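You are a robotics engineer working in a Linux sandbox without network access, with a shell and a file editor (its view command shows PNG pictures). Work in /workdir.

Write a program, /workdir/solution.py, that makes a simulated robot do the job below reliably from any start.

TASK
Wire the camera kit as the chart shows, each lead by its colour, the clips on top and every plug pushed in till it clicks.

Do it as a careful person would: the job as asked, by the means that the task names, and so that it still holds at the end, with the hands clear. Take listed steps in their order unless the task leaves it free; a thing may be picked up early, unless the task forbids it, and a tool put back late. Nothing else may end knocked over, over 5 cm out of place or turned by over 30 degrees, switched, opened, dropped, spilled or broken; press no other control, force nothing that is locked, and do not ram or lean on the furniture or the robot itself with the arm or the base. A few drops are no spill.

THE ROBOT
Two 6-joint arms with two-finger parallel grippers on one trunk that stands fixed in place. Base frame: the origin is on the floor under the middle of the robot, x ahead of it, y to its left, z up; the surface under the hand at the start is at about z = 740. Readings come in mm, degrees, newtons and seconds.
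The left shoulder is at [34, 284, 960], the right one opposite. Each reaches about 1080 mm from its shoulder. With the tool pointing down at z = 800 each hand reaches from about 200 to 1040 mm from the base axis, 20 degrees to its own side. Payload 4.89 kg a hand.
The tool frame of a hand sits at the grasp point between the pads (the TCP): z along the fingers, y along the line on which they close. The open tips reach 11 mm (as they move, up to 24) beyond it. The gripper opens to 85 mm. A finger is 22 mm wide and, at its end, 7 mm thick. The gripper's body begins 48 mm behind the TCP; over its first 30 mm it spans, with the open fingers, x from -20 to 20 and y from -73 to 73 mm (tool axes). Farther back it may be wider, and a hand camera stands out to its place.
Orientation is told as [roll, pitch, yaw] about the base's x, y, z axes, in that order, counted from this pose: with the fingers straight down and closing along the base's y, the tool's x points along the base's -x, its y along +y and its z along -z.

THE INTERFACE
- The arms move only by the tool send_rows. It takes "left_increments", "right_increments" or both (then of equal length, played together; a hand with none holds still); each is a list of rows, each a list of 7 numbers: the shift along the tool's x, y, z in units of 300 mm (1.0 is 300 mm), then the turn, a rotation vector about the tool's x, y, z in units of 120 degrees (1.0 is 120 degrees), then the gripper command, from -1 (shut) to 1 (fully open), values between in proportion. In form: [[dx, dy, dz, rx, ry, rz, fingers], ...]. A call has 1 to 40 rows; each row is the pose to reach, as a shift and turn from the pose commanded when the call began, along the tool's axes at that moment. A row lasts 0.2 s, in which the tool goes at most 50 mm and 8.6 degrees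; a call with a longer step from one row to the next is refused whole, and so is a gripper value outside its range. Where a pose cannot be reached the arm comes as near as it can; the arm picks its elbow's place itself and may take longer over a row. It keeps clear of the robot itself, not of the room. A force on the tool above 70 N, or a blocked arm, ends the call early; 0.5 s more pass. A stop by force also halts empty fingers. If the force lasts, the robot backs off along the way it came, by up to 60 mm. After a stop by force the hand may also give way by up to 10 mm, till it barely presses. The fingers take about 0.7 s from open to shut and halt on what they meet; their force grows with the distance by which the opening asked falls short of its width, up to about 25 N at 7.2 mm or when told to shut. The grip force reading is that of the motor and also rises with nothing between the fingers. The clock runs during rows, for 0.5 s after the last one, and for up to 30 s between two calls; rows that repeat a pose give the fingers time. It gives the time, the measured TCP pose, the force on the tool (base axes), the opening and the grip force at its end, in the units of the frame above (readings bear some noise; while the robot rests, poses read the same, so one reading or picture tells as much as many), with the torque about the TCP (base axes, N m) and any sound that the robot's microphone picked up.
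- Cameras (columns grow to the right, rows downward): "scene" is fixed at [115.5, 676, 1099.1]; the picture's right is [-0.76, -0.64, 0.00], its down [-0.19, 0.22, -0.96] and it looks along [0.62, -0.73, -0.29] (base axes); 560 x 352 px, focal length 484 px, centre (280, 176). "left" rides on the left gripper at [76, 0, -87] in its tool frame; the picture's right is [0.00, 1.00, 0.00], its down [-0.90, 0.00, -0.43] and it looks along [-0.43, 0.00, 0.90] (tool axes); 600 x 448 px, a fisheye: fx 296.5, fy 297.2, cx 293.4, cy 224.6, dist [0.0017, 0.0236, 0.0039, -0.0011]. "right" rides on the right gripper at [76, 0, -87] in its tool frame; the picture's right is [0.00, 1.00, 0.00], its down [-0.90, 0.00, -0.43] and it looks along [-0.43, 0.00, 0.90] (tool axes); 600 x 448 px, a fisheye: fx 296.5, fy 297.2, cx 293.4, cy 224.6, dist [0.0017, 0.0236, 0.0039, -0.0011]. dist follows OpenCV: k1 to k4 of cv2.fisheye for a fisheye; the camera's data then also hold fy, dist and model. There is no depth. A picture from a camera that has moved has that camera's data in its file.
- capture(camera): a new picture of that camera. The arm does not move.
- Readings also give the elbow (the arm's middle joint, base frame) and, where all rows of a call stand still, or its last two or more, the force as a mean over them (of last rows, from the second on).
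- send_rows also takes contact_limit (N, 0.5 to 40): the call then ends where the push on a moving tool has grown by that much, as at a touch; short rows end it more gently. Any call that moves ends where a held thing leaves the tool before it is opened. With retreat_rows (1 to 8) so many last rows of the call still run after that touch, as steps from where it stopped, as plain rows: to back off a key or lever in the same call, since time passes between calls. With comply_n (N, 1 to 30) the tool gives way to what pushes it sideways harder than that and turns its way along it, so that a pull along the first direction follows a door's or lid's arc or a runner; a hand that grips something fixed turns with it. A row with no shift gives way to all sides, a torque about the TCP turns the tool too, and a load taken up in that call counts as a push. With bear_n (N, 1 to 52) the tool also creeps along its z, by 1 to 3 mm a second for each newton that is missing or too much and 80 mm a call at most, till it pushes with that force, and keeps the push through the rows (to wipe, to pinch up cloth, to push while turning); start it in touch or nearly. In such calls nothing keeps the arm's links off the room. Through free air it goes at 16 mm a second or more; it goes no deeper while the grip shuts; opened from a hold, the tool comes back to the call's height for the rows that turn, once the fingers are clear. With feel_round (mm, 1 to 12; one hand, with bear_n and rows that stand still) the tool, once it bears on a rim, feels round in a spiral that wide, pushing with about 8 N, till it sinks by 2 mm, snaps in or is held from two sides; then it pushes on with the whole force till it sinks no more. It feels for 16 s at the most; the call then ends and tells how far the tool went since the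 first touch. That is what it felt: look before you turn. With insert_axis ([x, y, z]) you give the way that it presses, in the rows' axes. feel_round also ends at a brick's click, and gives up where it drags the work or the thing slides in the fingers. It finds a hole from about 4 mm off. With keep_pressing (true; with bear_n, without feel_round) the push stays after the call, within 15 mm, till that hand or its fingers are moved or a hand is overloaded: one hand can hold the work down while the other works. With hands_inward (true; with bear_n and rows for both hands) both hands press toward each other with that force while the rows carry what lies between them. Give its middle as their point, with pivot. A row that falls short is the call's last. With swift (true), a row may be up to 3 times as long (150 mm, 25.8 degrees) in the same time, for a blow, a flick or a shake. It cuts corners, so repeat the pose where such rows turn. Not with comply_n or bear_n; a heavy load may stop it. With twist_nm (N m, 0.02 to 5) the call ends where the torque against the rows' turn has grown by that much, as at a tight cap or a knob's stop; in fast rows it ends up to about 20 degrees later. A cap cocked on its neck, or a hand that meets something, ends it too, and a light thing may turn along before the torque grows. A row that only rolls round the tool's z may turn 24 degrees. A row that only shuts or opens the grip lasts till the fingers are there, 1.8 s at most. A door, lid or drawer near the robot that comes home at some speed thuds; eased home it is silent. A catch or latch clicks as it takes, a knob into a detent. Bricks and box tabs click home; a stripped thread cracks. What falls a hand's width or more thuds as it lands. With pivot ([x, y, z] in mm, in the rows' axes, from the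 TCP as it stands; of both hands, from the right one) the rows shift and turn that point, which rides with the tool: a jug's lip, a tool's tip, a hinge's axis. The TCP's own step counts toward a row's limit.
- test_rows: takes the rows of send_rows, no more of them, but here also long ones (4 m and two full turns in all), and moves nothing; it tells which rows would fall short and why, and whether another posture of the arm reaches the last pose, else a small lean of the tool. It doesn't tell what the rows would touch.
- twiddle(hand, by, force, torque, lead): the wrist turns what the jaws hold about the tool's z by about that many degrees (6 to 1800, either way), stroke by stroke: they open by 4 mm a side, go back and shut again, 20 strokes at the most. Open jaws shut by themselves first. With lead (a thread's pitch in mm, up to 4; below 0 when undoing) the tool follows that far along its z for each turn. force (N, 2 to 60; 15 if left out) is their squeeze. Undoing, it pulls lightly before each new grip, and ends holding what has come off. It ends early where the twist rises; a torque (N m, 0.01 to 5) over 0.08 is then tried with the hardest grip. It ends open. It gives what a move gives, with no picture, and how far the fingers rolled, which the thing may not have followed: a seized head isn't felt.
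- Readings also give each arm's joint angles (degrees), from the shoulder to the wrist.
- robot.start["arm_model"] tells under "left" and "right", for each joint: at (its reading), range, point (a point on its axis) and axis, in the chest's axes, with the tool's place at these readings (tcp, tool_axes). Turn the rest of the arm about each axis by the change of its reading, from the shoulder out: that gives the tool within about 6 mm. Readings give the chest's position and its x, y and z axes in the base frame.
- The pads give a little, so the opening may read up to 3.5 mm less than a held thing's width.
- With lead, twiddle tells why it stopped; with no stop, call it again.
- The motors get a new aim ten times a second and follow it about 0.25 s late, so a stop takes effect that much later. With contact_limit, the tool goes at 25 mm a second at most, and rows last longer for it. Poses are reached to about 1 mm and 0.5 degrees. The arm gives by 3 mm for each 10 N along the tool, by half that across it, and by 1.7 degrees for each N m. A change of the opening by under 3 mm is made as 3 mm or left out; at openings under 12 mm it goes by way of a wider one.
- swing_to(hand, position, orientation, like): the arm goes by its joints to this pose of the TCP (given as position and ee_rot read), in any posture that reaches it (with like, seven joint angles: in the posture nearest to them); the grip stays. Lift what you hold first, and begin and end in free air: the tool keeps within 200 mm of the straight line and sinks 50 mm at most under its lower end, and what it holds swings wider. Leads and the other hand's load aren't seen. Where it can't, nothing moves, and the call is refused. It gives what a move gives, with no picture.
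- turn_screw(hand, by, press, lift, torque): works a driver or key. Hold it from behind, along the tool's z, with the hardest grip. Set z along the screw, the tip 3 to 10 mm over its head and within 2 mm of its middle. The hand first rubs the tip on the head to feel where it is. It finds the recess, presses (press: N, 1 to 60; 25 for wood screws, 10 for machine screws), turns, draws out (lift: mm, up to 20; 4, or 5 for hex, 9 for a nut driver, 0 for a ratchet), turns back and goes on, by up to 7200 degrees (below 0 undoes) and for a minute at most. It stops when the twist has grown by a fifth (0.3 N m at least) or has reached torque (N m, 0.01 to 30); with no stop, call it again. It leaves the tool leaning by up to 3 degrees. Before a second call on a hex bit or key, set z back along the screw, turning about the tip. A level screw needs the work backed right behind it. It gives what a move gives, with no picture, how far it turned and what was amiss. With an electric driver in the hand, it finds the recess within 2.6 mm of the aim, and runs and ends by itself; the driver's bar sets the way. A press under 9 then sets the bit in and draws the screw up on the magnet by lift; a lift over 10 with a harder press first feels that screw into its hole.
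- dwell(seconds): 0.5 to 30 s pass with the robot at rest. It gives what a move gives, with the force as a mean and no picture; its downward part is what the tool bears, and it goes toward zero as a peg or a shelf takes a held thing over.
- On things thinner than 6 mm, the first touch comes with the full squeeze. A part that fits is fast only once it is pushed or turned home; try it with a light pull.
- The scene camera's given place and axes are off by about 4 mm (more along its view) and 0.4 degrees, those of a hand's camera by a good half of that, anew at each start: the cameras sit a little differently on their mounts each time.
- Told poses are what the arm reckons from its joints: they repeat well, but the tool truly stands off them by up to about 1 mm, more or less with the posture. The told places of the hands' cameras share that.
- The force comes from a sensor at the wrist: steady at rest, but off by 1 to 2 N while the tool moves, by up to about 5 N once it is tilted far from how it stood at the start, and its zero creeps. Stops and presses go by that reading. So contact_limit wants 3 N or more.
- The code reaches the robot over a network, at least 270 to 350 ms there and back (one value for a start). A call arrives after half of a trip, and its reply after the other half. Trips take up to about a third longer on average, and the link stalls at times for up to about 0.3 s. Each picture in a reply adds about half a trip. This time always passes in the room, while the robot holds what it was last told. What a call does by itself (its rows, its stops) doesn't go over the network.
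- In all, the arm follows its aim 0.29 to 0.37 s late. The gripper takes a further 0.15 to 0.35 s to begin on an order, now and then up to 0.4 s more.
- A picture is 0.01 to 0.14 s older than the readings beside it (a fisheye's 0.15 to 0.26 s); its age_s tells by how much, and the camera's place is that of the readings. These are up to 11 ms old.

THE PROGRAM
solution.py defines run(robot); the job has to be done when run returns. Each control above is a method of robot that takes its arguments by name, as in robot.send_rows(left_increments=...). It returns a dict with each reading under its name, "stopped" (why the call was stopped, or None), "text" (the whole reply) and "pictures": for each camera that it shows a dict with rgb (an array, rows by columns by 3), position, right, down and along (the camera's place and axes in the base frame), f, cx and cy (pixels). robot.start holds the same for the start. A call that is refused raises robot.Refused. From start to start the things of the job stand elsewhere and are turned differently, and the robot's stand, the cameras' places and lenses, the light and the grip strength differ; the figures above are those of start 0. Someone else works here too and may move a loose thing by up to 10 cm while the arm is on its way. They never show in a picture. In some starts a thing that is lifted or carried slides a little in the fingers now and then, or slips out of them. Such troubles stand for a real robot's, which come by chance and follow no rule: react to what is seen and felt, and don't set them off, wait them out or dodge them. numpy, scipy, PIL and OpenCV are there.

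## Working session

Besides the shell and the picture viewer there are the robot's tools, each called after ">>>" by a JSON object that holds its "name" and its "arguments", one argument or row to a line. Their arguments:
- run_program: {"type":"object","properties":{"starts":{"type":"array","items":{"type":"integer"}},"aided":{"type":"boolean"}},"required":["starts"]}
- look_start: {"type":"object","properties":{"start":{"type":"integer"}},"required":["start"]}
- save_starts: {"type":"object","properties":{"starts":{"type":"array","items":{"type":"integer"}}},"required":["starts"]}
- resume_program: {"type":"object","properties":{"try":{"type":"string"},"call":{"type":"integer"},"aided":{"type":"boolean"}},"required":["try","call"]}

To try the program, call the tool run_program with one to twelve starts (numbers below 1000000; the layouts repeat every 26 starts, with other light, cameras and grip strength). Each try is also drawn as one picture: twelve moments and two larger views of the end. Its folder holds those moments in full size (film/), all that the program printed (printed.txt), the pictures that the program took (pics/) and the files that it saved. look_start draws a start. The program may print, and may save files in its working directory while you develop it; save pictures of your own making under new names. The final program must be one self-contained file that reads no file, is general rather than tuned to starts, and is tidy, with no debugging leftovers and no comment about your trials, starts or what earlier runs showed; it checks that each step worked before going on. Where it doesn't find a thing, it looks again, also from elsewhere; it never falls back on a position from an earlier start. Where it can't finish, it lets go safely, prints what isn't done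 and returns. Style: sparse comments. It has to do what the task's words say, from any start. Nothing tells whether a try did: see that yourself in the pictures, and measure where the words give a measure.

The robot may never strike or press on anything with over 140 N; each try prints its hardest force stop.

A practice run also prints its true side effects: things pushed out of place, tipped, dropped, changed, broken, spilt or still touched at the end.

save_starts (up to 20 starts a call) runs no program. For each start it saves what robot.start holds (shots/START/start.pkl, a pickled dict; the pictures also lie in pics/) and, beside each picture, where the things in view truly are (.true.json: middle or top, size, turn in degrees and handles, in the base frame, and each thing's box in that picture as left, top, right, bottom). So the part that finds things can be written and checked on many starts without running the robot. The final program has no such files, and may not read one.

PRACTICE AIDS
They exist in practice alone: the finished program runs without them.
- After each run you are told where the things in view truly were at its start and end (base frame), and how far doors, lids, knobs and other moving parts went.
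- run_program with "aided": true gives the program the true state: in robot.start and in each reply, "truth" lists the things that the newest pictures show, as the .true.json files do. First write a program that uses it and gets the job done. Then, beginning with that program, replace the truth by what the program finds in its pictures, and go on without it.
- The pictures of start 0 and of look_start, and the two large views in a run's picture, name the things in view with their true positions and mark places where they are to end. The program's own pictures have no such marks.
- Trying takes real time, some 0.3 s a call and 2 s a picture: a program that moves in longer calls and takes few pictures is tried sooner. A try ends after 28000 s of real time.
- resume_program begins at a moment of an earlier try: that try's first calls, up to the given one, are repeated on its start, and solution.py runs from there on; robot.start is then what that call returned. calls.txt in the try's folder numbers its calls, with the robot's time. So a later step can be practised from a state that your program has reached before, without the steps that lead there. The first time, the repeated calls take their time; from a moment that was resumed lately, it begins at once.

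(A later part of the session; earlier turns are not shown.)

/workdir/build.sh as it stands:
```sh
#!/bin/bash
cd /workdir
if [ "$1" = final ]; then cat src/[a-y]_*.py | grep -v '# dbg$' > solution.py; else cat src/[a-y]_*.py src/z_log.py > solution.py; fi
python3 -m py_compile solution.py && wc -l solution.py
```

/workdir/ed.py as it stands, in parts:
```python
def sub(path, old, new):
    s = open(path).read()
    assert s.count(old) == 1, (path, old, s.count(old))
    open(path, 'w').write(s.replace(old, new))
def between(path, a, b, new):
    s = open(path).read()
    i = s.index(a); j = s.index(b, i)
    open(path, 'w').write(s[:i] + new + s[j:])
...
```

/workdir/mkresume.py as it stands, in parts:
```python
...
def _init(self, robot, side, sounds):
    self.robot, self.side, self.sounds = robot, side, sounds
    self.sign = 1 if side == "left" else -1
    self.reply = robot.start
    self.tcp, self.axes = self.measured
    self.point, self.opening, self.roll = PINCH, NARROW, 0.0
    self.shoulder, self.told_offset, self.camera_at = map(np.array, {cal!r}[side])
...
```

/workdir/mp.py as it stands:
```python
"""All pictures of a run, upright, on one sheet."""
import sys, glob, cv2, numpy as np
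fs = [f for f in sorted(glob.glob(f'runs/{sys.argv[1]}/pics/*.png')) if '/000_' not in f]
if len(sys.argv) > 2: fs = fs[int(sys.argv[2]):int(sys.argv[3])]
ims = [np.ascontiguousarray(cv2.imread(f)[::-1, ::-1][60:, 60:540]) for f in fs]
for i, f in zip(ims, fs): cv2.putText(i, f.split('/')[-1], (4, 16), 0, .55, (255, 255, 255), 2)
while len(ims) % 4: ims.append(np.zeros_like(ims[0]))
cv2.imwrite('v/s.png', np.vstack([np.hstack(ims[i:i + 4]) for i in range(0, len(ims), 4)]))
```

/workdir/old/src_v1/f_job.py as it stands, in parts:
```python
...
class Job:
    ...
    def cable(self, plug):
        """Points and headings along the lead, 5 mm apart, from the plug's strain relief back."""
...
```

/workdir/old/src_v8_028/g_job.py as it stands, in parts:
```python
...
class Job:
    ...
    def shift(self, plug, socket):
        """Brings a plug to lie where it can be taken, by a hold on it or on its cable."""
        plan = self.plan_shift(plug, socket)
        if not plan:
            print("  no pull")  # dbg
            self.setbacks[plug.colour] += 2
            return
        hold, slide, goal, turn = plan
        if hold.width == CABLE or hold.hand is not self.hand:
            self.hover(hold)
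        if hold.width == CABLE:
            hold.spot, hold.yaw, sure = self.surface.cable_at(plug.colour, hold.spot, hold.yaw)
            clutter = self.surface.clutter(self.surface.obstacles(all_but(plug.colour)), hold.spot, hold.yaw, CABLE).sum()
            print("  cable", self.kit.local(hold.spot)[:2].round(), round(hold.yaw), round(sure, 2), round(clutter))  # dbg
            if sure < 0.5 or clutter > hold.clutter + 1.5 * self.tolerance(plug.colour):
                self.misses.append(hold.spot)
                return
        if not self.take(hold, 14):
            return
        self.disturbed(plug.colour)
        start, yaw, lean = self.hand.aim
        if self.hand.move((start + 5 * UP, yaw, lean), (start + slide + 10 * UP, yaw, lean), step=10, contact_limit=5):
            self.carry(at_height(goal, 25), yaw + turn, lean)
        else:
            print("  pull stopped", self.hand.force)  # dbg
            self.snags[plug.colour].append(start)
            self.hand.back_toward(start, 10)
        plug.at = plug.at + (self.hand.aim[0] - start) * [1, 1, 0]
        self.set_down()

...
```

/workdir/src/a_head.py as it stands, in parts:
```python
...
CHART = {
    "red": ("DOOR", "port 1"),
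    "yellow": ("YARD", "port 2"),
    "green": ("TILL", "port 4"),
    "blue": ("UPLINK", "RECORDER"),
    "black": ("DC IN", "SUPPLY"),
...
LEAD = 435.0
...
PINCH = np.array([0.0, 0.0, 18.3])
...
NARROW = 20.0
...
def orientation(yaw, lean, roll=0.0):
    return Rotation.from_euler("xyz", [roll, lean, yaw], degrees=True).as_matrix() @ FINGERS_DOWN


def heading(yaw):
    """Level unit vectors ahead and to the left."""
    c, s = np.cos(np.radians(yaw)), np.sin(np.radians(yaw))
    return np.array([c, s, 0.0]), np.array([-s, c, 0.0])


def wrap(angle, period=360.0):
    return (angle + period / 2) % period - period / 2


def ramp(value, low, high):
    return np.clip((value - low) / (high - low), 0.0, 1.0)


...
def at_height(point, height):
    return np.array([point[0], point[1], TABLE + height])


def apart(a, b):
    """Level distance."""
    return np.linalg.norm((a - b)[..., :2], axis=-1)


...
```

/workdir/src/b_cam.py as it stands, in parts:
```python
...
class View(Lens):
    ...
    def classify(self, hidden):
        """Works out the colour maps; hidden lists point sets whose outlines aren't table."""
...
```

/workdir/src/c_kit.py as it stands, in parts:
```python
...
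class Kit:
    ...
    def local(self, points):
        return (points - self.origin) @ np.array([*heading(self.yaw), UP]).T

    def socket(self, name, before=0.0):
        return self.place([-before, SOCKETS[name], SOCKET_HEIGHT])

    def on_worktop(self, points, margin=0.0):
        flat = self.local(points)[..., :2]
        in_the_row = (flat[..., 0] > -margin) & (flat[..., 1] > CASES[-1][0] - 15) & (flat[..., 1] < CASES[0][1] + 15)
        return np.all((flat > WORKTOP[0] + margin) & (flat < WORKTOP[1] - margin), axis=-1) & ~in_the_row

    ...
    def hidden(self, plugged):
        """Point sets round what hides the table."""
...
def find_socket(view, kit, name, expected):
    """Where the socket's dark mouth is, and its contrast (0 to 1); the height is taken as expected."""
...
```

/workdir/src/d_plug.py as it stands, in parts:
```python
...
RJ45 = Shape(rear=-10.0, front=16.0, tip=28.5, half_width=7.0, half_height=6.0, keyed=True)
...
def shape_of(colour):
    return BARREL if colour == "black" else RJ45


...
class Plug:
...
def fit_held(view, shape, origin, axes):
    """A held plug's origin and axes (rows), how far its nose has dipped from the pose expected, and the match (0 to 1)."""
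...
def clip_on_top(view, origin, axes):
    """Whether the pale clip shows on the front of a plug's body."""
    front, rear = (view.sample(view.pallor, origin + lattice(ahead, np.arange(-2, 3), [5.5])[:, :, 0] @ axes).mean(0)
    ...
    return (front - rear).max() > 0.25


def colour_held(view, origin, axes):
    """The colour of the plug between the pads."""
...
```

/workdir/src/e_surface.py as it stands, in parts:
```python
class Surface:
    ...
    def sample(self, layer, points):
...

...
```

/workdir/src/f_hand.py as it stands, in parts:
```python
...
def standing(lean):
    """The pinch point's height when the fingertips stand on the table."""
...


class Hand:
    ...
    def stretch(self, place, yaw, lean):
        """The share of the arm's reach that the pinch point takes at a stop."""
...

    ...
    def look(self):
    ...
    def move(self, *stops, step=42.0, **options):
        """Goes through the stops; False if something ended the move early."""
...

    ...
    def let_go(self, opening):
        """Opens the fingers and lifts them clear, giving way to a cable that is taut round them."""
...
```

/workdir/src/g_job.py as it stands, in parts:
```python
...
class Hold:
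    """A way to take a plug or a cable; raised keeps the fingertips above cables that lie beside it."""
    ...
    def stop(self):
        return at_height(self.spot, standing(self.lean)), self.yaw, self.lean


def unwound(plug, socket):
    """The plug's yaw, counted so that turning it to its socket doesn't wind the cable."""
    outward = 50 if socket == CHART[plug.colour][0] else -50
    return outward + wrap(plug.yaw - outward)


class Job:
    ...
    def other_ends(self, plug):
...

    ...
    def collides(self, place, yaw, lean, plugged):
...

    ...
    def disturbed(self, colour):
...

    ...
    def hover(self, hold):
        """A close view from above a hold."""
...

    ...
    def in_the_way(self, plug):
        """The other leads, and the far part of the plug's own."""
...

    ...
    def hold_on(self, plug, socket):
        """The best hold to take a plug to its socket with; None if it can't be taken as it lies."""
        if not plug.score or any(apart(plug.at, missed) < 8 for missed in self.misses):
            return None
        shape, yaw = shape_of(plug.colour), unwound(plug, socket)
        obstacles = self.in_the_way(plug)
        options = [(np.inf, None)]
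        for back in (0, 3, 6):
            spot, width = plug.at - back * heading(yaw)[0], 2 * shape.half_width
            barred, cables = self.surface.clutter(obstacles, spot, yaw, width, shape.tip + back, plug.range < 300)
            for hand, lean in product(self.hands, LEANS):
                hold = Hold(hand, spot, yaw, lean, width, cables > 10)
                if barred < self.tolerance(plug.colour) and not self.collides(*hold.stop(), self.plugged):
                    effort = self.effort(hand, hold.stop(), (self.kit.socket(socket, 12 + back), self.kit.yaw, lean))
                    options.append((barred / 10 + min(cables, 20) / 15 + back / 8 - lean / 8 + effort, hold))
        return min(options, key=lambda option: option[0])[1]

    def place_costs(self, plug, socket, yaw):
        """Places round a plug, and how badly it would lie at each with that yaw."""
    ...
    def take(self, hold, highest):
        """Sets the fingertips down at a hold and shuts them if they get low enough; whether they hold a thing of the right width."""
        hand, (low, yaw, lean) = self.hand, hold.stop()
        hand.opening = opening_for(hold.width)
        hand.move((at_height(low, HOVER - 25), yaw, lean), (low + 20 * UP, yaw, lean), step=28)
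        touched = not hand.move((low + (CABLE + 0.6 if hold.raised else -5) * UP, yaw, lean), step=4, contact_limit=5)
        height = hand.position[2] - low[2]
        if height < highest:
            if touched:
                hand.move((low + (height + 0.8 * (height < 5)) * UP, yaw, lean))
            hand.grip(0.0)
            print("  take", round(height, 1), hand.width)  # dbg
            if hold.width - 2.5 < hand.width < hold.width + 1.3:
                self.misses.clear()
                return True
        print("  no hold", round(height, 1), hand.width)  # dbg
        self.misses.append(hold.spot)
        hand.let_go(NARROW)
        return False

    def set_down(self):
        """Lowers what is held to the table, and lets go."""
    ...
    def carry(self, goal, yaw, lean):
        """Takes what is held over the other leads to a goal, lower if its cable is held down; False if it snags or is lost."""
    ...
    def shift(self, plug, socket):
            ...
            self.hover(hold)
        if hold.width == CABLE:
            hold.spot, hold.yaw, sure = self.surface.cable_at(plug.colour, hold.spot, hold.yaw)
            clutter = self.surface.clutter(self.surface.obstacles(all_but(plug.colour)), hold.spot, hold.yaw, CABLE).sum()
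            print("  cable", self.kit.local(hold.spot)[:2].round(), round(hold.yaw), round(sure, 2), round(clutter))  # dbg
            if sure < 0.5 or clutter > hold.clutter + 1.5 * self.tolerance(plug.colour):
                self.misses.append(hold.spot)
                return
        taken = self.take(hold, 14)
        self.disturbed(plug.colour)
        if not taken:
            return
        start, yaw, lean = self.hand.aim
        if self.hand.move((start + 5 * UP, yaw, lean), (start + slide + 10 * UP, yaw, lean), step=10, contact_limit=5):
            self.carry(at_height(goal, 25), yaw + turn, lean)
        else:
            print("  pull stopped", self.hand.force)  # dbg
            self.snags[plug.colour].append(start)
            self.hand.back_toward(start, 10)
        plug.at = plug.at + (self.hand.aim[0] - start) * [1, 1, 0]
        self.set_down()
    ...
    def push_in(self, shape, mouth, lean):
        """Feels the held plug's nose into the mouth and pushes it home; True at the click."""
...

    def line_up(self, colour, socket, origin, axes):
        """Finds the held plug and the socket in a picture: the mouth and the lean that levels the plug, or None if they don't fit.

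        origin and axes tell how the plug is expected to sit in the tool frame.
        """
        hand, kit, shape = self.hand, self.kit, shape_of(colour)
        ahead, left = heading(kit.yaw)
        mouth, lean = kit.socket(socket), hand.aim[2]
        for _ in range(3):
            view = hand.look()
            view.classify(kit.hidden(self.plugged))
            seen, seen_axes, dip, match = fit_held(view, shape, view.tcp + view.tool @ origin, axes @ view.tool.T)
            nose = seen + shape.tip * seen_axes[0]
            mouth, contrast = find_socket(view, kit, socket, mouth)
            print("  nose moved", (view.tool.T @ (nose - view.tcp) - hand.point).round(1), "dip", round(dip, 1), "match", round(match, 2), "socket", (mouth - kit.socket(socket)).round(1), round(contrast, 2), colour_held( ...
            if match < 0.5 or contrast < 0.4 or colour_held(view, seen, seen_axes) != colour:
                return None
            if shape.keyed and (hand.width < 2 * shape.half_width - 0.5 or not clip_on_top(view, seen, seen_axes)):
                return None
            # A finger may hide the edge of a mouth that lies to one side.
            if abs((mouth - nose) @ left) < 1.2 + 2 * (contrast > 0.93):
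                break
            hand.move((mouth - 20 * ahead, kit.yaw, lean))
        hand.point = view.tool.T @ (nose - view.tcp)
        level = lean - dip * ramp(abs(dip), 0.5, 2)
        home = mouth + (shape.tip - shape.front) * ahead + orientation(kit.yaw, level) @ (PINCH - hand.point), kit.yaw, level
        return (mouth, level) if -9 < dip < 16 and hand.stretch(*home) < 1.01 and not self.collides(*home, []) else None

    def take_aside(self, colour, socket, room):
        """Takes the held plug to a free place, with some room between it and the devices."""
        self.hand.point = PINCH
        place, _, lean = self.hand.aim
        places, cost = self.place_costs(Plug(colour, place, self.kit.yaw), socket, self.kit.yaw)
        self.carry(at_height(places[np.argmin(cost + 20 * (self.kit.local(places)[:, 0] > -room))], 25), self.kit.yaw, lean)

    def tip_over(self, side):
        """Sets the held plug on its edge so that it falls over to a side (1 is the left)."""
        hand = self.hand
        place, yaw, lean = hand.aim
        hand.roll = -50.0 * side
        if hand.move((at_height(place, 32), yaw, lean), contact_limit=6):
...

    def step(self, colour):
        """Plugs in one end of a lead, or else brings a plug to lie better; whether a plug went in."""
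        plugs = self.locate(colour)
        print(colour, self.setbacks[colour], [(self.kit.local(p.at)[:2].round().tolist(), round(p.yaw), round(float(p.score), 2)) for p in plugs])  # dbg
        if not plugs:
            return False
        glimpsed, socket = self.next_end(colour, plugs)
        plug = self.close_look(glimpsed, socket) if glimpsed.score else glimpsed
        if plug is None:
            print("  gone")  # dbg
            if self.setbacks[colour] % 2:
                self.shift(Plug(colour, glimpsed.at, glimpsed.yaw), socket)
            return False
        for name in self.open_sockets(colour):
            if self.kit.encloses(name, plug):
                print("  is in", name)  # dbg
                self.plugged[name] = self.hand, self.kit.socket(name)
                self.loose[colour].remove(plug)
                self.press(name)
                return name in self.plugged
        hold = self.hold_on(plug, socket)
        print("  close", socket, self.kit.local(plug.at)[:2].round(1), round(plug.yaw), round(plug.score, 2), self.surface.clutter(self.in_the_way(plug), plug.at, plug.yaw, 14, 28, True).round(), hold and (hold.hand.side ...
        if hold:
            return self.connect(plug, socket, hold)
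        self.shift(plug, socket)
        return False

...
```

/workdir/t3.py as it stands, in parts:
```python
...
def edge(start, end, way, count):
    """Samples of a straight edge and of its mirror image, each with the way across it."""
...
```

```bash
cd /workdir && cp old/src_v8_028/f_hand.py old/src_v8_028/g_job.py src/ && cat > /tmp/e3.py <<'EOF'
from ed import *
sub(G, '''        return at_height(self.spot, standing(self.lean)), self.yaw, self.lean

''', '''        return at_height(self.spot, standing(self.lean)), self.yaw, self.lean

    def fits(self, width):
        """Whether the fingers have shut on the right thing; with no cable near, a wider one is a plug that lies on its edge."""
        clear = self.width == 2 * RJ45.half_width and not self.raised and self.clutter < 12
        return -2.5 < width - self.width < (5.2 if clear else 1.3)

''')
sub(G, "            if hold.width - 2.5 < hand.width < hold.width + 1.3:\n", "            if hold.fits(hand.width):\n")
sub(G, "hold = Hold(hand, spot, yaw, lean, width, cables > 10)", "hold = Hold(hand, spot, yaw, lean, width, cables > 10, barred)")
sub(G, '''        if not self.take(hold, 14):
            return
        self.disturbed(plug.colour)
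''', '''        taken = self.take(hold, 14)
        self.disturbed(plug.colour)
        if not taken:
            return
''')
sub(G, '''def unwound(plug, socket):
    """The plug's yaw, counted so that turning it to its socket doesn't wind the cable."""
    outward = 50 if socket == CHART[plug.colour][0] else -50
    return outward + wrap(plug.yaw - outward)
''', '''def outward(colour, socket):
    """1 for a lead's left socket, -1 for its right one."""
    return 1 if socket == CHART[colour][0] else -1


def unwound(plug, socket):
    """The plug's yaw, counted so that turning it to its socket doesn't wind the cable."""
    middle = 50 * outward(plug.colour, socket)
    return middle + wrap(plug.yaw - middle)
''')
between(G, '    def line_up(self', '    def step(self', '''    def line_up(self, colour, socket, origin, axes):
        """Finds the held plug and the socket in a picture: the mouth and the lean that levels the plug, or None if they don't fit.

        origin and axes tell how the plug is expected to sit in the tool frame.
        """
        hand, kit, shape = self.hand, self.kit, shape_of(colour)
        ahead, left = heading(kit.yaw)
        mouth, lean = kit.socket(socket), hand.aim[2]
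        for _ in range(3):
            view = hand.look()
            view.classify(kit.hidden(self.plugged))
            seen, seen_axes, dip, match = fit_held(view, shape, view.tcp + view.tool @ origin, axes @ view.tool.T)
            nose = seen + shape.tip * seen_axes[0]
            mouth, contrast = find_socket(view, kit, socket, mouth)
            print("  nose moved", (view.tool.T @ (nose - view.tcp) - hand.point).round(1), "dip", round(dip, 1), "match", round(match, 2), "socket", (mouth - kit.socket(socket)).round(1), round(contrast, 2), colour_held(view, seen, seen_axes), shape.keyed and clip_on_top(view, seen, seen_axes), hand.width)  # dbg
            self.rolled = shape.keyed and not (shape.lies_flat(hand.width) and clip_on_top(view, seen, seen_axes))
            if self.rolled or match < 0.5 or contrast < 0.4 or colour_held(view, seen, seen_axes) != colour:
                return None
            # A finger may hide the edge of a mouth that lies to one side.
            if abs((mouth - nose) @ left) < 1.2 + 2 * (contrast > 0.93):
                break
            hand.move((mouth - 20 * ahead, kit.yaw, lean))
        hand.point = view.tool.T @ (nose - view.tcp)
        level = lean - dip * ramp(abs(dip), 0.5, 2)
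        home = mouth + (shape.tip - shape.front) * ahead + orientation(kit.yaw, level) @ (PINCH - hand.point), kit.yaw, level
        return (mouth, level) if -9 < dip < 16 and hand.stretch(*home) < 1.01 and not self.collides(*home, []) else None

    def take_aside(self, colour, socket):
        """Takes the held plug from its socket to a free place."""
        self.hand.point = PINCH
        place, yaw, lean = self.hand.aim
        places, cost = self.place_costs(Plug(colour, place, yaw), socket, yaw)
        self.carry(at_height(places[np.argmin(cost + 20 * (self.kit.local(places)[:, 0] > -75))], 25), yaw, lean)

    def lay_out(self, plug, socket):
        """Takes the held plug straight away from the lead's other end; bends in a cable roll its plug over, and this undoes them."""
        hand = self.hand
        hand.point = PINCH
        other = (self.other_ends(plug) + [plug])[0].at
        crowd = self.surface.crowd(self.in_the_way(plug))
        options = []
        for slack, angle in product(range(80, 240, 30), range(100, 171, 10)):
            yaw = self.kit.yaw + angle * outward(plug.colour, socket)
            stop = at_height(other + (LEAD - slack) * heading(yaw)[0], 25), yaw, hand.aim[2]
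            cost = 1.5 * self.surface.sample(crowd, stop[0][None])[0] + slack / 50 + abs(angle - 140) / 60
            cost += 2 * ramp(apart(stop[0], plug.at), 90, 30) + self.chance.uniform(0, 0.2 * self.setbacks[plug.colour])
            options.append((cost + 20 * (not self.kit.on_worktop(stop[0], 25) or hand.stretch(*stop) > 1), stop))
        print("  lay out", self.kit.local(min(options, key=lambda option: option[0])[1][0]).round(), round(min(options, key=lambda option: option[0])[1][1]), round(min(o[0] for o in options), 1))  # dbg
        self.carry(*min(options, key=lambda option: option[0])[1])

    def connect(self, plug, socket, hold):
        """Takes a plug and plugs it in; one that doesn't go in is laid down again."""
        colour, shape, hand = plug.colour, shape_of(plug.colour), hold.hand
        if hand is not self.hand:
            self.hover(hold)
        taken = self.take(hold, 0.55 * hold.width)
        self.disturbed(colour)
        if not taken:
            return False
        self.loose[colour] = [other for other in self.loose[colour] if apart(other.at, plug.at) > 10]
        tcp, tool = hand.measured
        origin, axes = tool.T @ (at_height(plug.at, shape.half_height) - tcp) * [1, 0, 1], orientation(0, hold.lean)
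        hand.point = origin + shape.tip * axes[0]
        self.rolled = shape.keyed and not shape.lies_flat(hand.width)
        if not self.rolled and self.carry(self.kit.socket(socket, 20), self.kit.yaw, hold.lean):
            aim = self.line_up(colour, socket, origin, axes)
            if aim and self.push_in(shape, *aim):
                self.plugged[socket] = hand, aim[0]
                self.snags[colour].clear()
                hand.let_go(NARROW)
                return True
            if not self.rolled:
                self.take_aside(colour, socket)
        else:  # dbg
            print("  carry failed", hand.force, hand.width, hand.reply["stopped"])  # dbg
        if self.rolled:
            self.lay_out(plug, socket)
        self.set_down()
        self.loose[colour].append(Plug(colour, at_height(hand.aim[0], shape.half_height), hand.aim[1]))
        return False

''')
EOF
cat ed.py
```

```text
def sub(path, old, new):
    s = open(path).read()
    assert s.count(old) == 1, (path, old, s.count(old))
    open(path, 'w').write(s.replace(old, new))
def between(path, a, b, new):
    s = open(path).read()
    i = s.index(a); j = s.index(b, i)
    open(path, 'w').write(s[:i] + new + s[j:])
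A, B, C, D, E, F, G = ['src/' + n for n in 'a_head.py b_cam.py c_kit.py d_plug.py e_surface.py f_hand.py g_job.py'.split()]
```

```bash
cd /workdir && python3 - <<'EOF'
s=open('/tmp/e3.py').read()
s=s.replace("def line_up(self, colour, socket, origin, axes):","def line_up(self, plug, socket, origin, axes):")
s=s.replace("hand, kit, shape = self.hand, self.kit, shape_of(colour)","hand, kit, shape = self.hand, self.kit, shape_of(plug.colour)")
s=s.replace("colour_held(view, seen, seen_axes) != colour","colour_held(view, seen, seen_axes) != plug.colour")
s=s.replace("self.line_up(colour, socket, origin, axes)","self.line_up(plug, socket, origin, axes)")
s=s.replace("self.rolled","plug.rolled")
s+='''
sub(D, """    def sections(self):""", """    def lies_flat(self, grip):
        return -0.5 < grip - 2 * self.half_width < 1.3

    def sections(self):""")
sub(D, """    fresh: bool = False
""", """    fresh: bool = False
    rolled: bool = False
""")
'''
open('/tmp/e3.py','w').write(s)
EOF
PYTHONPATH=. python3 /tmp/e3.py && sed -i 's/self.point, self.opening, self.roll = PINCH, NARROW, 0.0/self.point, self.opening = PINCH, NARROW/' mkresume.py && python3 mkresume.py 028_start104 229
```

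```text
1507 solution.py
['UPLINK', 'RECORDER', 'TILL', 'port 4', 'port 2', 'YARD', 'DC IN', 'SUPPLY', 'port 1']
```

>>> {"name": "resume_program", "arguments": {
  "try": "028_start104",
  "call": 229,
  "aided": true
}}

```text
start 104: the program ran to its end; ended at 799 s after 112 calls; force stops 0; side effects: none; picture: runs/032_start104/film.png
truly, at the start (base frame, mm): red lead middle [562.0, 169.0, 743.0]; red plug middle [701.0, 219.0, 747.0], turned -95.0 degrees; red plug middle [674.0, 71.0, 746.0], turned -104.0 degrees; yellow lead middle [586.0, 266.0, 744.0]; yellow plug middle [670.0, 380.0, 746.0], turned -63.0 degrees; yellow plug middle [731.0, 268.0, 746.0], turned -63.0 degrees; green lead middle [664.0, -15.0, 743.0]; green plug middle [775.0, 74.0, 746.0], turned -78.0 degrees; green plug middle [803.0, -51.0, 746.0], turned -78.0 degrees; blue lead middle [523.0, -109.0, 743.0]; blue plug middle [641.0, -40.0, 747.0], turned -89.0 degrees; blue plug middle [660.0, -162.0, 746.0], turned -86.0 degrees; black lead middle [651.0, -342.0, 743.0]; black plug middle [791.0, -365.0, 746.0], turned -126.0 degrees; black plug middle [716.0, -468.0, 746.0], turned -126.0 degrees
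truly, at the end (base frame, mm): red lead middle [730.0, 187.0, 763.0]; red plug middle [819.0, 340.0, 766.0], turned -89.0 degrees; red plug middle [819.0, 45.0, 766.0], turned -90.0 degrees; yellow lead middle [740.0, 166.0, 767.0]; yellow plug middle [819.0, 235.0, 766.0], turned -90.0 degrees; yellow plug middle [818.0, 16.0, 766.0], turned -90.0 degrees; green lead middle [693.0, 46.0, 751.0]; green plug middle [819.0, 130.0, 766.0], turned -90.0 degrees; green plug middle [819.0, -42.0, 766.0], turned -90.0 degrees; blue lead middle [692.0, -136.0, 750.0]; blue plug middle [819.0, -73.0, 766.0], turned -90.0 degrees; blue plug middle [819.0, -205.0, 766.0], turned -90.0 degrees; black lead middle [707.0, -249.0, 752.0]; black plug middle [817.0, -108.0, 766.0], turned -90.0 degrees
real 535 in calls 530 pictures 5 13
```

```bash
cd /workdir; cut -c1-170 runs/032_start104/say.txt; python3 mp.py 032_start104; grep -n "close\|take\|home\|pull plan" runs/022_start78/say.txt | sed -n '20,45p' | cut -c1-130
```

```text
[0] order ('red',) {} E {}
[2] red 0 [([-94.0, 230.0], 40, 0.64)]
[4]   close DOOR [-90.4 233.7] 39 0.84 [0. 0.] ('left', 0, False, -5.0)
[8]   take -1.0 13.1
[8]   carry failed [ 0.3  0.  -0.2] 13.1 None
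[8]   lay out [-300.  228.   25.] 140 1.6
[13] order ('red',) {} E {}
[15] red 1 [([-277.0, 201.0], 139, 0.89)]
[17]   close DOOR [-275.8  204.9] 139 0.88 [0. 0.] ('left', 0, False, -5.0)
[21]   take -0.8 14.1
[23]   nose moved [-0.2 -0.1  1. ] dip 5.2 match 0.75 socket [-2.3  3.1  0. ] 1.0 red True 14.1
[25]   in 0 1.1 5.9 [-4.9  0.2 -2.7] []
[26]   home 0 [15.   0.9 -0.6] [-18.2   0.7   1.7] ['snap']
[35] press port 4 14.1 [-24.   -0.2   2.9] True []
[43] press port 2 14.1 [-25.1  -0.    2.4] True []
[51] press port 1 14.1 [-25.6   0.    2.6] True []
[59] press TILL 14.1 [-24.7   0.3  -0.2] True []
[67] press YARD 14.1 [-25.    0.2   0.1] True []
[75] press DOOR 14.1 [-24.6   0.5  -0.7] True []
[84] press SUPPLY 12.7 [-25.    0.4  -0.2] True []
[92] press RECORDER 14.1 [-24.8   0.2  -0. ] True []
[100] press DC IN 12.7 [-24.7   0.5   0.1] True []
[108] press UPLINK 14.1 [-24.4   0.3   2.7] True []
[112] real 535 in calls 530 pictures 5 13
51:[117]   close YARD [-162.7  294. ] 68 0.85 [0. 0.] ('left', 0, False, -5.0)
52:[121]   take -0.6 14.1
55:[126]   home 0 [13.9  0.  -0.6] [-20.9  -0.8   2.8] ['snap']
60:[137]   close DC IN [ -39.4 -408.3] -36 0.91 [0. 0.] ('right', 0, False, -5.0)
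61:[141]   take -0.6 12.8
64:[146]   home 0 [ 9.8 -0.4  0.1] [-3.  -1.  -0.5] ['snap']
67:[153]   close SUPPLY [-117.2 -488.2] -65 0.93 [0. 0.] ('right', 0, False, -5.0)
68:[157]   take -0.7 12.8
71:[162]   home 0 [ 9.7 -0.   0.1] [-0.9 -0.5 -2.3] ['snap']
76:[171]   close DOOR [-158.2   25.2] 0 0.71 [ 68. 263.] None
77:[171]   pull plan red [-136.   25.] 0 [ 90. 240.] back -22 turn 0 raised True clutter 0 cost 1.9 225
78:[177]   take 5.0 14.1
83:[187]   close DOOR [-107.8  262.2] 58 0.81 [0. 0.] ('left', 0, False, -5.0)
84:[191]   take -0.8 13.1
90:[202]   close DOOR [-111.6  257.6] 47 0.82 [0. 0.] ('left', 0, False, -5.0)
91:[206]   take -1.0 13.1
97:[217]   close DOOR [-79.4 258.8] 35 0.82 [0. 0.] ('left', 0, False, -5.0)
98:[221]   take -0.8 17.9
104:[228]   close port 1 [-88.8 105. ] -10 0.9 [139. 162.] None
105:[228]   pull plan red [-189.  184.] 56 [-12.  36.] back 155 turn 0 raised False clutter 0 cost 4.86 60
107:[234]   take 2.9 0.0
113:[241]   close DOOR [-84.4 258.7] 38 0.8 [0. 0.] None
114:[241]   pull plan red [-95. 250.] 38 [22. 40.] back 14 turn -19 raised False clutter 0 cost 0.72 160
115:[245]   take -0.6 18.9
121:[252]   close port 1 [-89.9 101.3] -10 0.89 [128. 149.] None
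122:[252]   pull plan red [-68.  98.] -10 [ 30. -80.] back -22 turn 10 raised True clutter 67 cost 5.07 35
```

View /workdir/v/s.png

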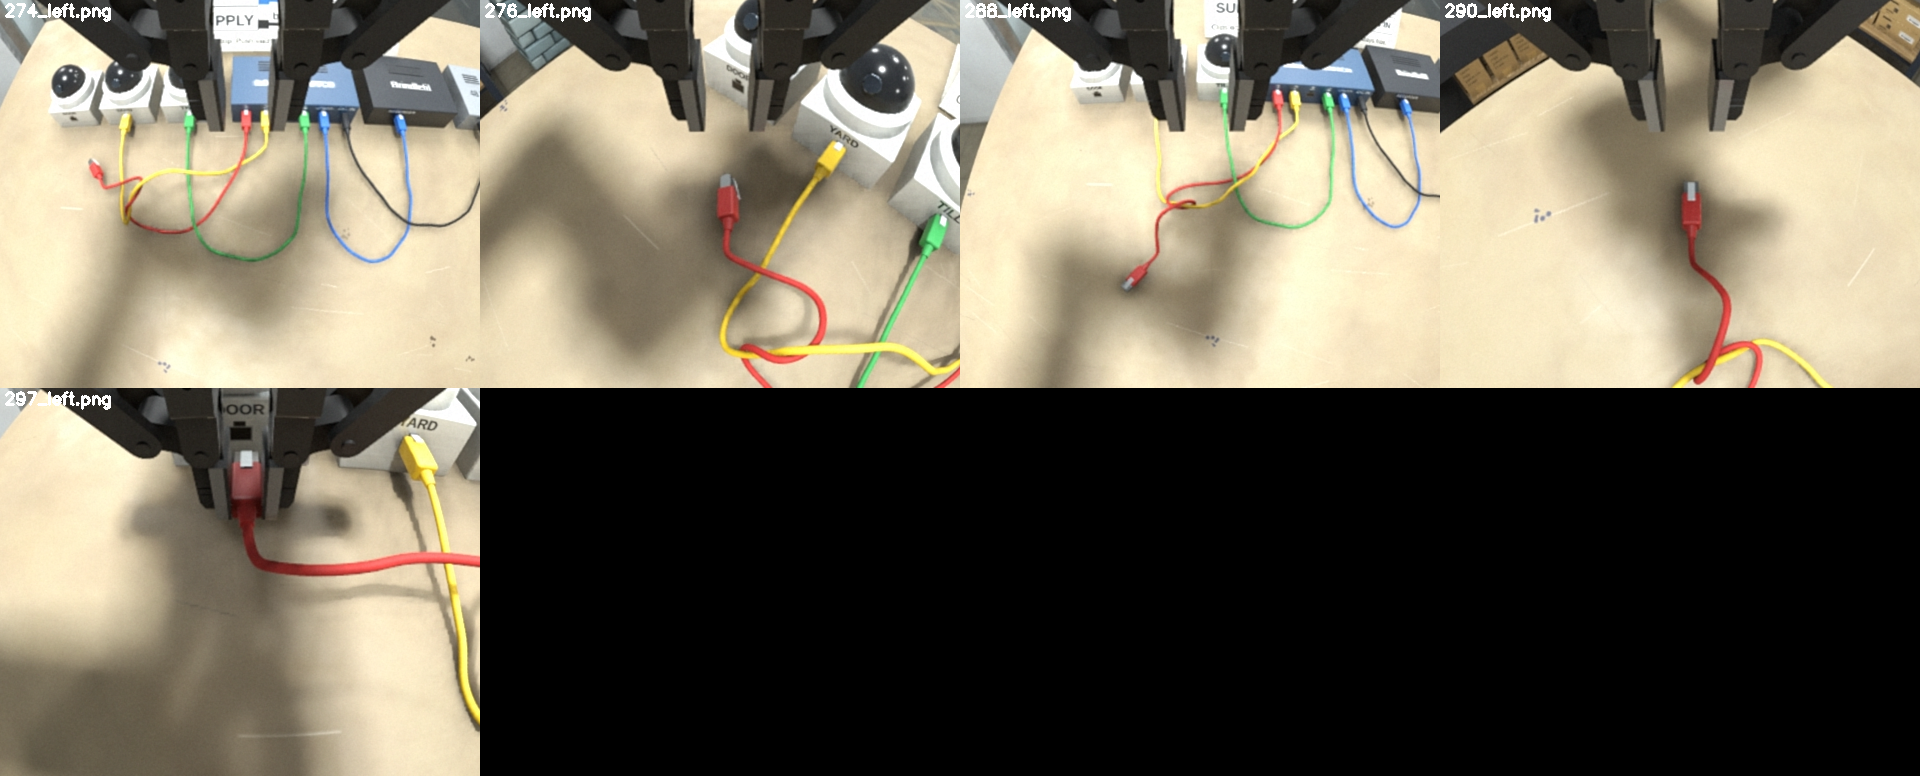

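```bash
cd /workdir && sed -n 76,84p runs/022_start78/say.txt | cut -c1-140; python3 mkresume.py 022_start78 183
```

```text
[171]   close DOOR [-158.2   25.2] 0 0.71 [ 68. 263.] None
[171]   pull plan red [-136.   25.] 0 [ 90. 240.] back -22 turn 0 raised True clutter 0 cost 1.9 225
[177]   take 5.0 14.1
[183] order ('red',) {'yel>red': 0.6, 'gre>red': 0.2, 'bla>red': 0.6} E {'yel>red': 1.3, 'gre>red': 1.2}
[185] red 1 [([-85.0, 110.0], -1, 0.88), ([-108.0, 264.0], 58, 0.64)]
[185]     DOOR [-108.  264.] 58 0.64 None upset 0.0
[185]     port 1 [-85. 110.] -1 0.88 None upset 0.16
[187]   close DOOR [-107.8  262.2] 58 0.81 [0. 0.] ('left', 0, False, -5.0)
[191]   take -0.8 13.1
1507 solution.py
['UPLINK', 'RECORDER', 'TILL', 'port 4', 'port 2', 'YARD', 'DC IN', 'SUPPLY']
```

>>> {"name": "resume_program", "arguments": {
  "try": "022_start78",
  "call": 183,
  "aided": true
}}

```text
start 78: the program ran to its end; ended at 2218 s after 494 calls; force stops 0; side effects: ck red lead b is still touched; picture: runs/033_start78/film.png
truly, at the start (base frame, mm): red lead middle [562.0, 169.0, 743.0]; red plug middle [701.0, 219.0, 747.0], turned -95.0 degrees; red plug middle [674.0, 71.0, 746.0], turned -104.0 degrees; yellow lead middle [586.0, 266.0, 744.0]; yellow plug middle [670.0, 380.0, 746.0], turned -63.0 degrees; yellow plug middle [731.0, 268.0, 746.0], turned -63.0 degrees; green lead middle [664.0, -15.0, 743.0]; green plug middle [775.0, 74.0, 746.0], turned -78.0 degrees; green plug middle [803.0, -51.0, 746.0], turned -78.0 degrees; blue lead middle [523.0, -109.0, 743.0]; blue plug middle [641.0, -40.0, 747.0], turned -89.0 degrees; blue plug middle [660.0, -162.0, 746.0], turned -86.0 degrees; black lead middle [651.0, -342.0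, 743.0]; black plug middle [791.0, -365.0, 746.0], turned -126.0 degrees; black plug middle [716.0, -468.0, 746.0], turned -126.0 degrees
truly, at the end (base frame, mm): red lead middle [298.0, 97.0, 772.0]; red plug middle [484.0, 57.0, 748.0], turned -6.0 degrees; red plug middle [108.0, 60.0, 810.0], turned -45.0 degrees; yellow lead middle [702.0, 119.0, 765.0]; yellow plug middle [818.0, 234.0, 766.0], turned -87.0 degrees; yellow plug middle [818.0, 16.0, 766.0], turned -90.0 degrees; green lead middle [696.0, 79.0, 751.0]; green plug middle [819.0, 130.0, 766.0], turned -90.0 degrees; green plug middle [812.0, -40.0, 764.0], turned -96.0 degrees; blue lead middle [692.0, -135.0, 750.0]; blue plug middle [819.0, -73.0, 766.0], turned -90.0 degrees; blue plug middle [819.0, -205.0, 766.0], turned -90.0 degrees; black lead middle [707.0, -248.0, 752.0]; black plug middle [817.0, -108.0, 766.0], turned -90.0 degrees; black plug middle [817.0, -392.0, 766.0], turned -90.0 degrees
not done: debug cap
real 3857 in calls 3773 pictures 89 184
```

```bash
cd /workdir; grep -v "order\|upset" runs/033_start78/say.txt | cut -c1-150 | head -150
```

```text
[2] red 0 [([-86.0, 109.0], -1, 0.87), ([-108.0, 263.0], 57, 0.84)]
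[4]   close DOOR [-108.   262.1] 59 0.81 [0. 0.] ('left', 0, False, -5.0)
[8]   take -0.7 13.1
[8]   carry failed [ 0.4 -1.   0.3] 13.1 None
[8]   lay out [-356.  335.   25.] 140 1.6
[15] red 1 [([-327.0, 294.0], 115, 0.89), ([-96.0, 104.0], -17, 0.82)]
[17]   close DOOR [-326.4  293.4] 117 0.87 [0. 0.] ('left', 0, False, -5.0)
[21]   take -0.3 14.1
[23]   nose moved [-0.5 -0.1 -4.2] dip -8.4 match 0.6 socket [-1.  -0.2  0. ] 1.0 red False 14.1
[23]   lay out [-273.  411.   25.] 120 2.0
[30] red 2 [([-234.0, 335.0], 76, 0.9), ([-86.0, 128.0], 0, 0.87)]
[32]   close DOOR [-233.3  334. ] 76 0.89 [0. 0.] ('left', 0, False, -5.0)
[36]   take -0.7 14.1
[38]   nose moved [0.2 0.1 0. ] dip 0.1 match 0.58 socket [-0.8 -0.3  0. ] 1.0 red False 14.1
[38]   lay out [-358.  357.   25.] 140 1.8
[47] red 3 [([-330.0, 328.0], 115, 0.9), ([-86.0, 128.0], -2, 0.87)]
[49]   close DOOR [-329.6  327.2] 116 0.88 [0. 0.] ('left', 0, False, -5.0)
[53]   take -0.6 14.1
[55]   nose moved [0.1 0.1 0.2] dip 0.8 match 0.6 socket [-0.9 -0.4  0. ] 1.0 red False 14.1
[55]   lay out [-264.  436.   25.] 120 2.1
[62] red 4 [([-219.0, 369.0], 72, 0.9), ([-80.0, 158.0], 8, 0.89)]
[64]   close DOOR [-218.8  369.3] 73 0.89 [0. 0.] ('left', 0, False, -5.0)
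[68]   take -0.7 14.1
[70]   nose moved [-0.1  0.1 -0. ] dip -0.1 match 0.57 socket [-0.8 -0.4  0. ] 1.0 red False 14.1
[70]   lay out [-387.  336.   25.] 150 1.8
[79] red 5 [([-369.0, 322.0], 132, 0.89), ([-81.0, 158.0], 7, 0.88)]
[81]   close DOOR [-368.4  321.2] 132 0.89 [0. 0.] ('left', 0, False, -5.0)
[85]   take -0.4 14.1
[87]   nose moved [0.6 0.2 0.2] dip 1.1 match 0.58 socket [-1.1 -0.   0. ] 1.0 red False 14.1
[87]   lay out [-309.  430.   25.] 130 2.2
[94] red 6 [([-287.0, 398.0], 105, 0.89), ([-78.0, 163.0], 7, 0.86)]
[96]   close DOOR [-286.1  397.3] 106 0.9 [0. 0.] ('left', 0, False, -5.0)
[100]   take -0.4 14.1
[102]   nose moved [ 0.5  0.1 -0.1] dip -0.2 match 0.57 socket [-1.  -0.4  0. ] 1.0 red False 14.1
[102]   lay out [-359.  325.   25.] 150 2.5
[111] red 7 [([-359.0, 321.0], 123, 0.88), ([-153.0, 191.0], 92, 0.0)]
[113]   close DOOR [-358.3  320.8] 123 0.88 [0. 0.] ('left', 0, False, -5.0)
[117]   take -0.5 14.1
[119]   nose moved [0.3 0.1 0. ] dip 0.2 match 0.57 socket [-1.  -0.3  0. ] 1.0 red False 14.1
[119]   lay out [-256.  470.   25.] 120 2.1
[126] red 8 [([-215.0, 405.0], 75, 0.89), ([-79.0, 173.0], 12, 0.69)]
[128]   close DOOR [-214.8  405.1] 75 0.89 [0. 0.] ('left', 0, False, -5.0)
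[132]   take -0.5 14.1
[134]   nose moved [ 0.3  0.1 -0.8] dip -1.7 match 0.59 socket [-0.9 -0.5  0. ] 1.0 red False 14.1
[134]   lay out [-350.  402.   25.] 140 2.0
[141] red 9 [([-334.0, 384.0], 121, 0.9), ([-85.0, 174.0], 10, 0.62)]
[143]   close DOOR [-332.9  383.3] 121 0.9 [0. 0.] ('left', 0, False, -5.0)
[147]   take -0.3 14.1
[149]   nose moved [ 0.1  0.1 -0. ] dip -0.1 match 0.59 socket [-0.8 -0.2  0. ] 1.0 red False 14.1
[149]   lay out [-418.  295.   25.] 160 2.2
[158] red 10 [([-411.0, 292.0], 145, 0.87), ([-85.0, 174.0], 7, 0.68)]
[160]   close DOOR [-409.9  291.5] 145 0.88 [0. 0.] ('left', 0, False, -5.0)
[164]   take -0.3 14.1
[166]   nose moved [ 0.7  0.1 -0.7] dip -1.3 match 0.6 socket [-0.6 -0.1  0. ] 1.0 red False 14.1
[166]   lay out [-262.  481.   25.] 120 2.0
[173] red 11 [([-239.0, 438.0], 92, 0.89), ([-68.0, 180.0], 3, 0.62)]
[175]   close DOOR [-238.5  437.5] 92 0.9 [0. 0.] ('left', 0, False, -5.0)
[179]   take -0.7 14.1
[181]   nose moved [0.7 0.1 0.1] dip 0.4 match 0.57 socket [-0.9 -0.6  0. ] 1.0 red False 14.1
[181]   lay out [-375.  357.   25.] 150 2.4
[190] red 12 [([-67.0, 179.0], 3, 0.88), ([-372.0, 354.0], 131, 0.89)]
[192]   close DOOR [-371.3  353.4] 131 0.89 [0. 0.] ('left', 0, False, -5.0)
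[196]   take -0.5 14.1
[198]   nose moved [ 0.8  0.  -1.3] dip -2.5 match 0.59 socket [-1.1 -0.3  0. ] 1.0 red False 14.1
[198]   lay out [-339.  408.   25.] 140 2.8
[207] red 13 [([-71.0, 178.0], 4, 0.84), ([-332.0, 395.0], 119, 0.9)]
[209]   close DOOR [-330.6  395.3] 119 0.9 [0. 0.] ('left', 0, False, -5.0)
[213]   take -0.5 14.1
[215]   nose moved [ 0.6  0.1 -0.6] dip -1.1 match 0.61 socket [-1.  -0.4  0. ] 1.0 red False 14.1
[215]   lay out [-405.  299.   25.] 160 2.7
[224] red 14 [([-404.0, 298.0], 140, 0.87), ([-72.0, 179.0], 12, 0.64)]
[226]   close port 1 [-72.1 178.6] 5 0.89 [  1. 171.] ('left', 0, True, -5.0)
[229]   take 4.1 12.8
[229]   carry failed [ 0.3 -0.4  1.5] 12.8 None
[229]   lay out [-466.  -51.   25.] -100 4.3
[230]   snag 90 [ 0.8 -0.4 -0.7] [-84. 172.  74.]
[231]   snag 0 [ 0.5 -0.6 -0.1] [-107.  159.   48.]
[240] red 15 [([-378.0, 288.0], 126, 0.86), ([-90.0, 173.0], 1, 0.63)]
[242]   close DOOR [-376.7  287.7] 126 0.89 [0. 0.] ('left', 0, False, -5.0)
[246]   take -0.3 14.1
[248]   nose moved [ 4.1  0.5 -6.2] dip -12.0 match 0.51 socket [-1.  -0.6  0. ] 1.0 red True 14.1
[257] red 16 [([-83.0, 294.0], 12, 0.9), ([-84.0, 173.0], 7, 0.8)]
[259]   close DOOR [-82.  294.5] 13 0.9 [0. 0.] ('left', 0, False, -5.0)
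[263]   take -0.9 14.1
[265]   nose moved [-0.8  0.   0.1] dip -0.0 match 0.56 socket [-1.  -0.2  0. ] 1.0 red False 14.1
[265]   lay out [-331.  381.   25.] 140 2.5
[274] red 17 [([-85.0, 172.0], 6, 0.85), ([-326.0, 372.0], 110, 0.89)]
[276]   close DOOR [-324.7  371.4] 110 0.89 [0. 0.] ('left', 0, False, -5.0)
[280]   take -0.5 14.1
[282]   nose moved [ 0.6  0.1 -0.2] dip -0.3 match 0.58 socket [-1.  -0.1  0. ] 1.0 red False 14.1
[282]   lay out [-418.  294.   25.] 160 2.6
[291] red 18 [([-90.0, 169.0], 4, 0.79), ([-411.0, 287.0], 139, 0.85)]
[293]   close port 1 [-87.5 169. ] 6 0.88 [  0. 159.] ('left', 0, True, -5.0)
[296]   take 5.0 13.1
[296]   carry failed [ 0.6 -0.7  2. ] 13.1 None
[296]   lay out [-467.  -33.   25.] -100 4.7
[297]   snag 90 [ 2.3 -0.6 -1. ] [-100.  163.   77.]
[298]   snag 0 [ 5.9 -1.3  0.6] [-373.   13.   48.]
[308] press port 4 14.1 [-24.3  -0.4   3.8] True []
[316] press port 2 14.1 [-24.1  -0.4   2.6] True []
[324] press TILL 14.1 [-24.2  -0.4  -0.1] True []
[331] press YARD 0.0 [-25.7   0.3  -0.4] False []
[340] press SUPPLY 12.8 [-24.6  -0.2  -0.7] True []
[348] press RECORDER 14.1 [-24.3   0.1   0.3] True []
[356] press DC IN 12.8 [-25.1  -0.2  -0.8] True []
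[364] press UPLINK 14.1 [-24.9  -0.    2.8] True []
[369] yellow 0 [([-327.0, -69.0], -76, 0.71)]
[372]   close YARD [-324.6  -70.4] -82 0.82 [0. 0.] ('left', 0, False, -5.0)
[376]   take -0.6 17.9
[376]   carry failed [ 1.6 -1.   1.5] 17.9 None
[376]   lay out [-300.  199.   25.] 140 1.6
[383] yellow 1 [([-234.0, 196.0], 20, 0.86)]
[385]   close YARD [-232.3  195. ] 20 0.84 [0. 0.] ('left', 0, False, -5.0)
[389]   take -0.7 14.1
[391]   nose moved [-0.9  0.  -1.2] dip -2.4 match 0.75 socket [-1.1 -1.5  0. ] 1.0 yellow True 14.1
[393]   in 0 1.1 5.9 [-5.2 -0.5 -0.1] []
[394]   home 0 [14.9 -0.1 -0.9] [-17.8  -1.5   1. ] ['snap']
[400] red 19 [([-338.0, 100.0], 129, 0.89), ([-237.0, 61.0], -53, 0.84)]
[402]   close port 1 [-236.3   58.6] -54 0.66 [0. 0.] ('left', 0, False, -5.0)
[406]   take -0.6 18.9
[406]   carry failed [ 0.8 -0.7  1.3] 18.9 None
[406]   lay out [-458. -234.   25.] -110 3.6
[413] red 20 [([-433.0, -165.0], -124, 0.85), ([-132.0, 126.0], 35, 0.67)]
[415]   close DOOR [-131.9  124.4] 35 0.9 [  0. 152.] ('left', 0, True, -5.0)
[418]   take 5.5 13.1
[418]   carry failed [ 0.7 -0.8  2. ] 13.1 None
[418]   lay out [-468.   37.   25.] 100 5.6
[425] red 21 [([-265.0, -90.0], -87, 0.87), ([-323.0, -66.0], -131, 0.81)]
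[427]   close DOOR [-264.4  -91.1] -89 0.89 [0. 0.] ('left', 0, False, -5.0)
[431]   take -0.6 14.1
[433]   nose moved [-0.3  0.1 -8. ] dip -16.2 match 0.59 socket [-1.3 -0.4  0. ] 1.0 red True 14.1
[442] red 22 [([-70.0, 293.0], 28, 0.81), ([-350.0, 93.0], -137, 0.81)]
[444]   close DOOR [-72.5 293.9] 19 0.8 [0. 0.] ('left', 0, False, -5.0)
[448]   take -0.8 14.1
[450]   nose moved [-10.    0.1   0.3] dip -1.2 match 0.53 socket [-0.9 -0.2  0. ] 1.0 red False 14.1
[450]   lay out [-401.  383.   25.] 100 4.0
[457] red 23 [([-308.0, 88.0], -137, 0.87), ([-365.0, 324.0], 110, 0.74)]
[459]   close DOOR [-364.3  323.9] 103 0.64 [0. 0.] ('left', 0, False, -5.0)
[463]   take -0.5 18.9
[463]   carry failed [ 0.7 -1.6  2.1] 18.9 None
[463]   lay out [-429.  422.   25.] 110 3.2
[470] red 24 [([-216.0, 35.0], -102, 0.87), ([-394.0, 371.0], 110, 0.8)]
[472]   close DOOR [-392.4  369.9] 109 0.79 [0. 0.] ('left', 0, False, -5.0)
[476]   take -0.6 14.1
[478]   nose moved [-10.4   0.4   1.3] dip 1.8 match 0.52 socket [-0.9 -0.5  0. ] 1.0 red False 14.1
[478]   lay out [-465.  244.   25.] 140 3.2
[485] red 25 [([-216.0, 35.0], -98, 0.88), ([-468.0, 246.0], 137, 0.71)]
[487]   close port 1 [-217.1   34.4] -91 0.89 [ 0. 10.] ('left', 0, False, -5.0)
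[491]   take -0.7 14.1
[493]   nose moved [0.9 0.2 2.4] dip 12.3 match 0.62 socket [-0.9 -1.7  0. ] 1.0 red False 14.1
```

```bash
cd /workdir && python3 mp.py 033_start78 0 16
```

```text
(no output)
```

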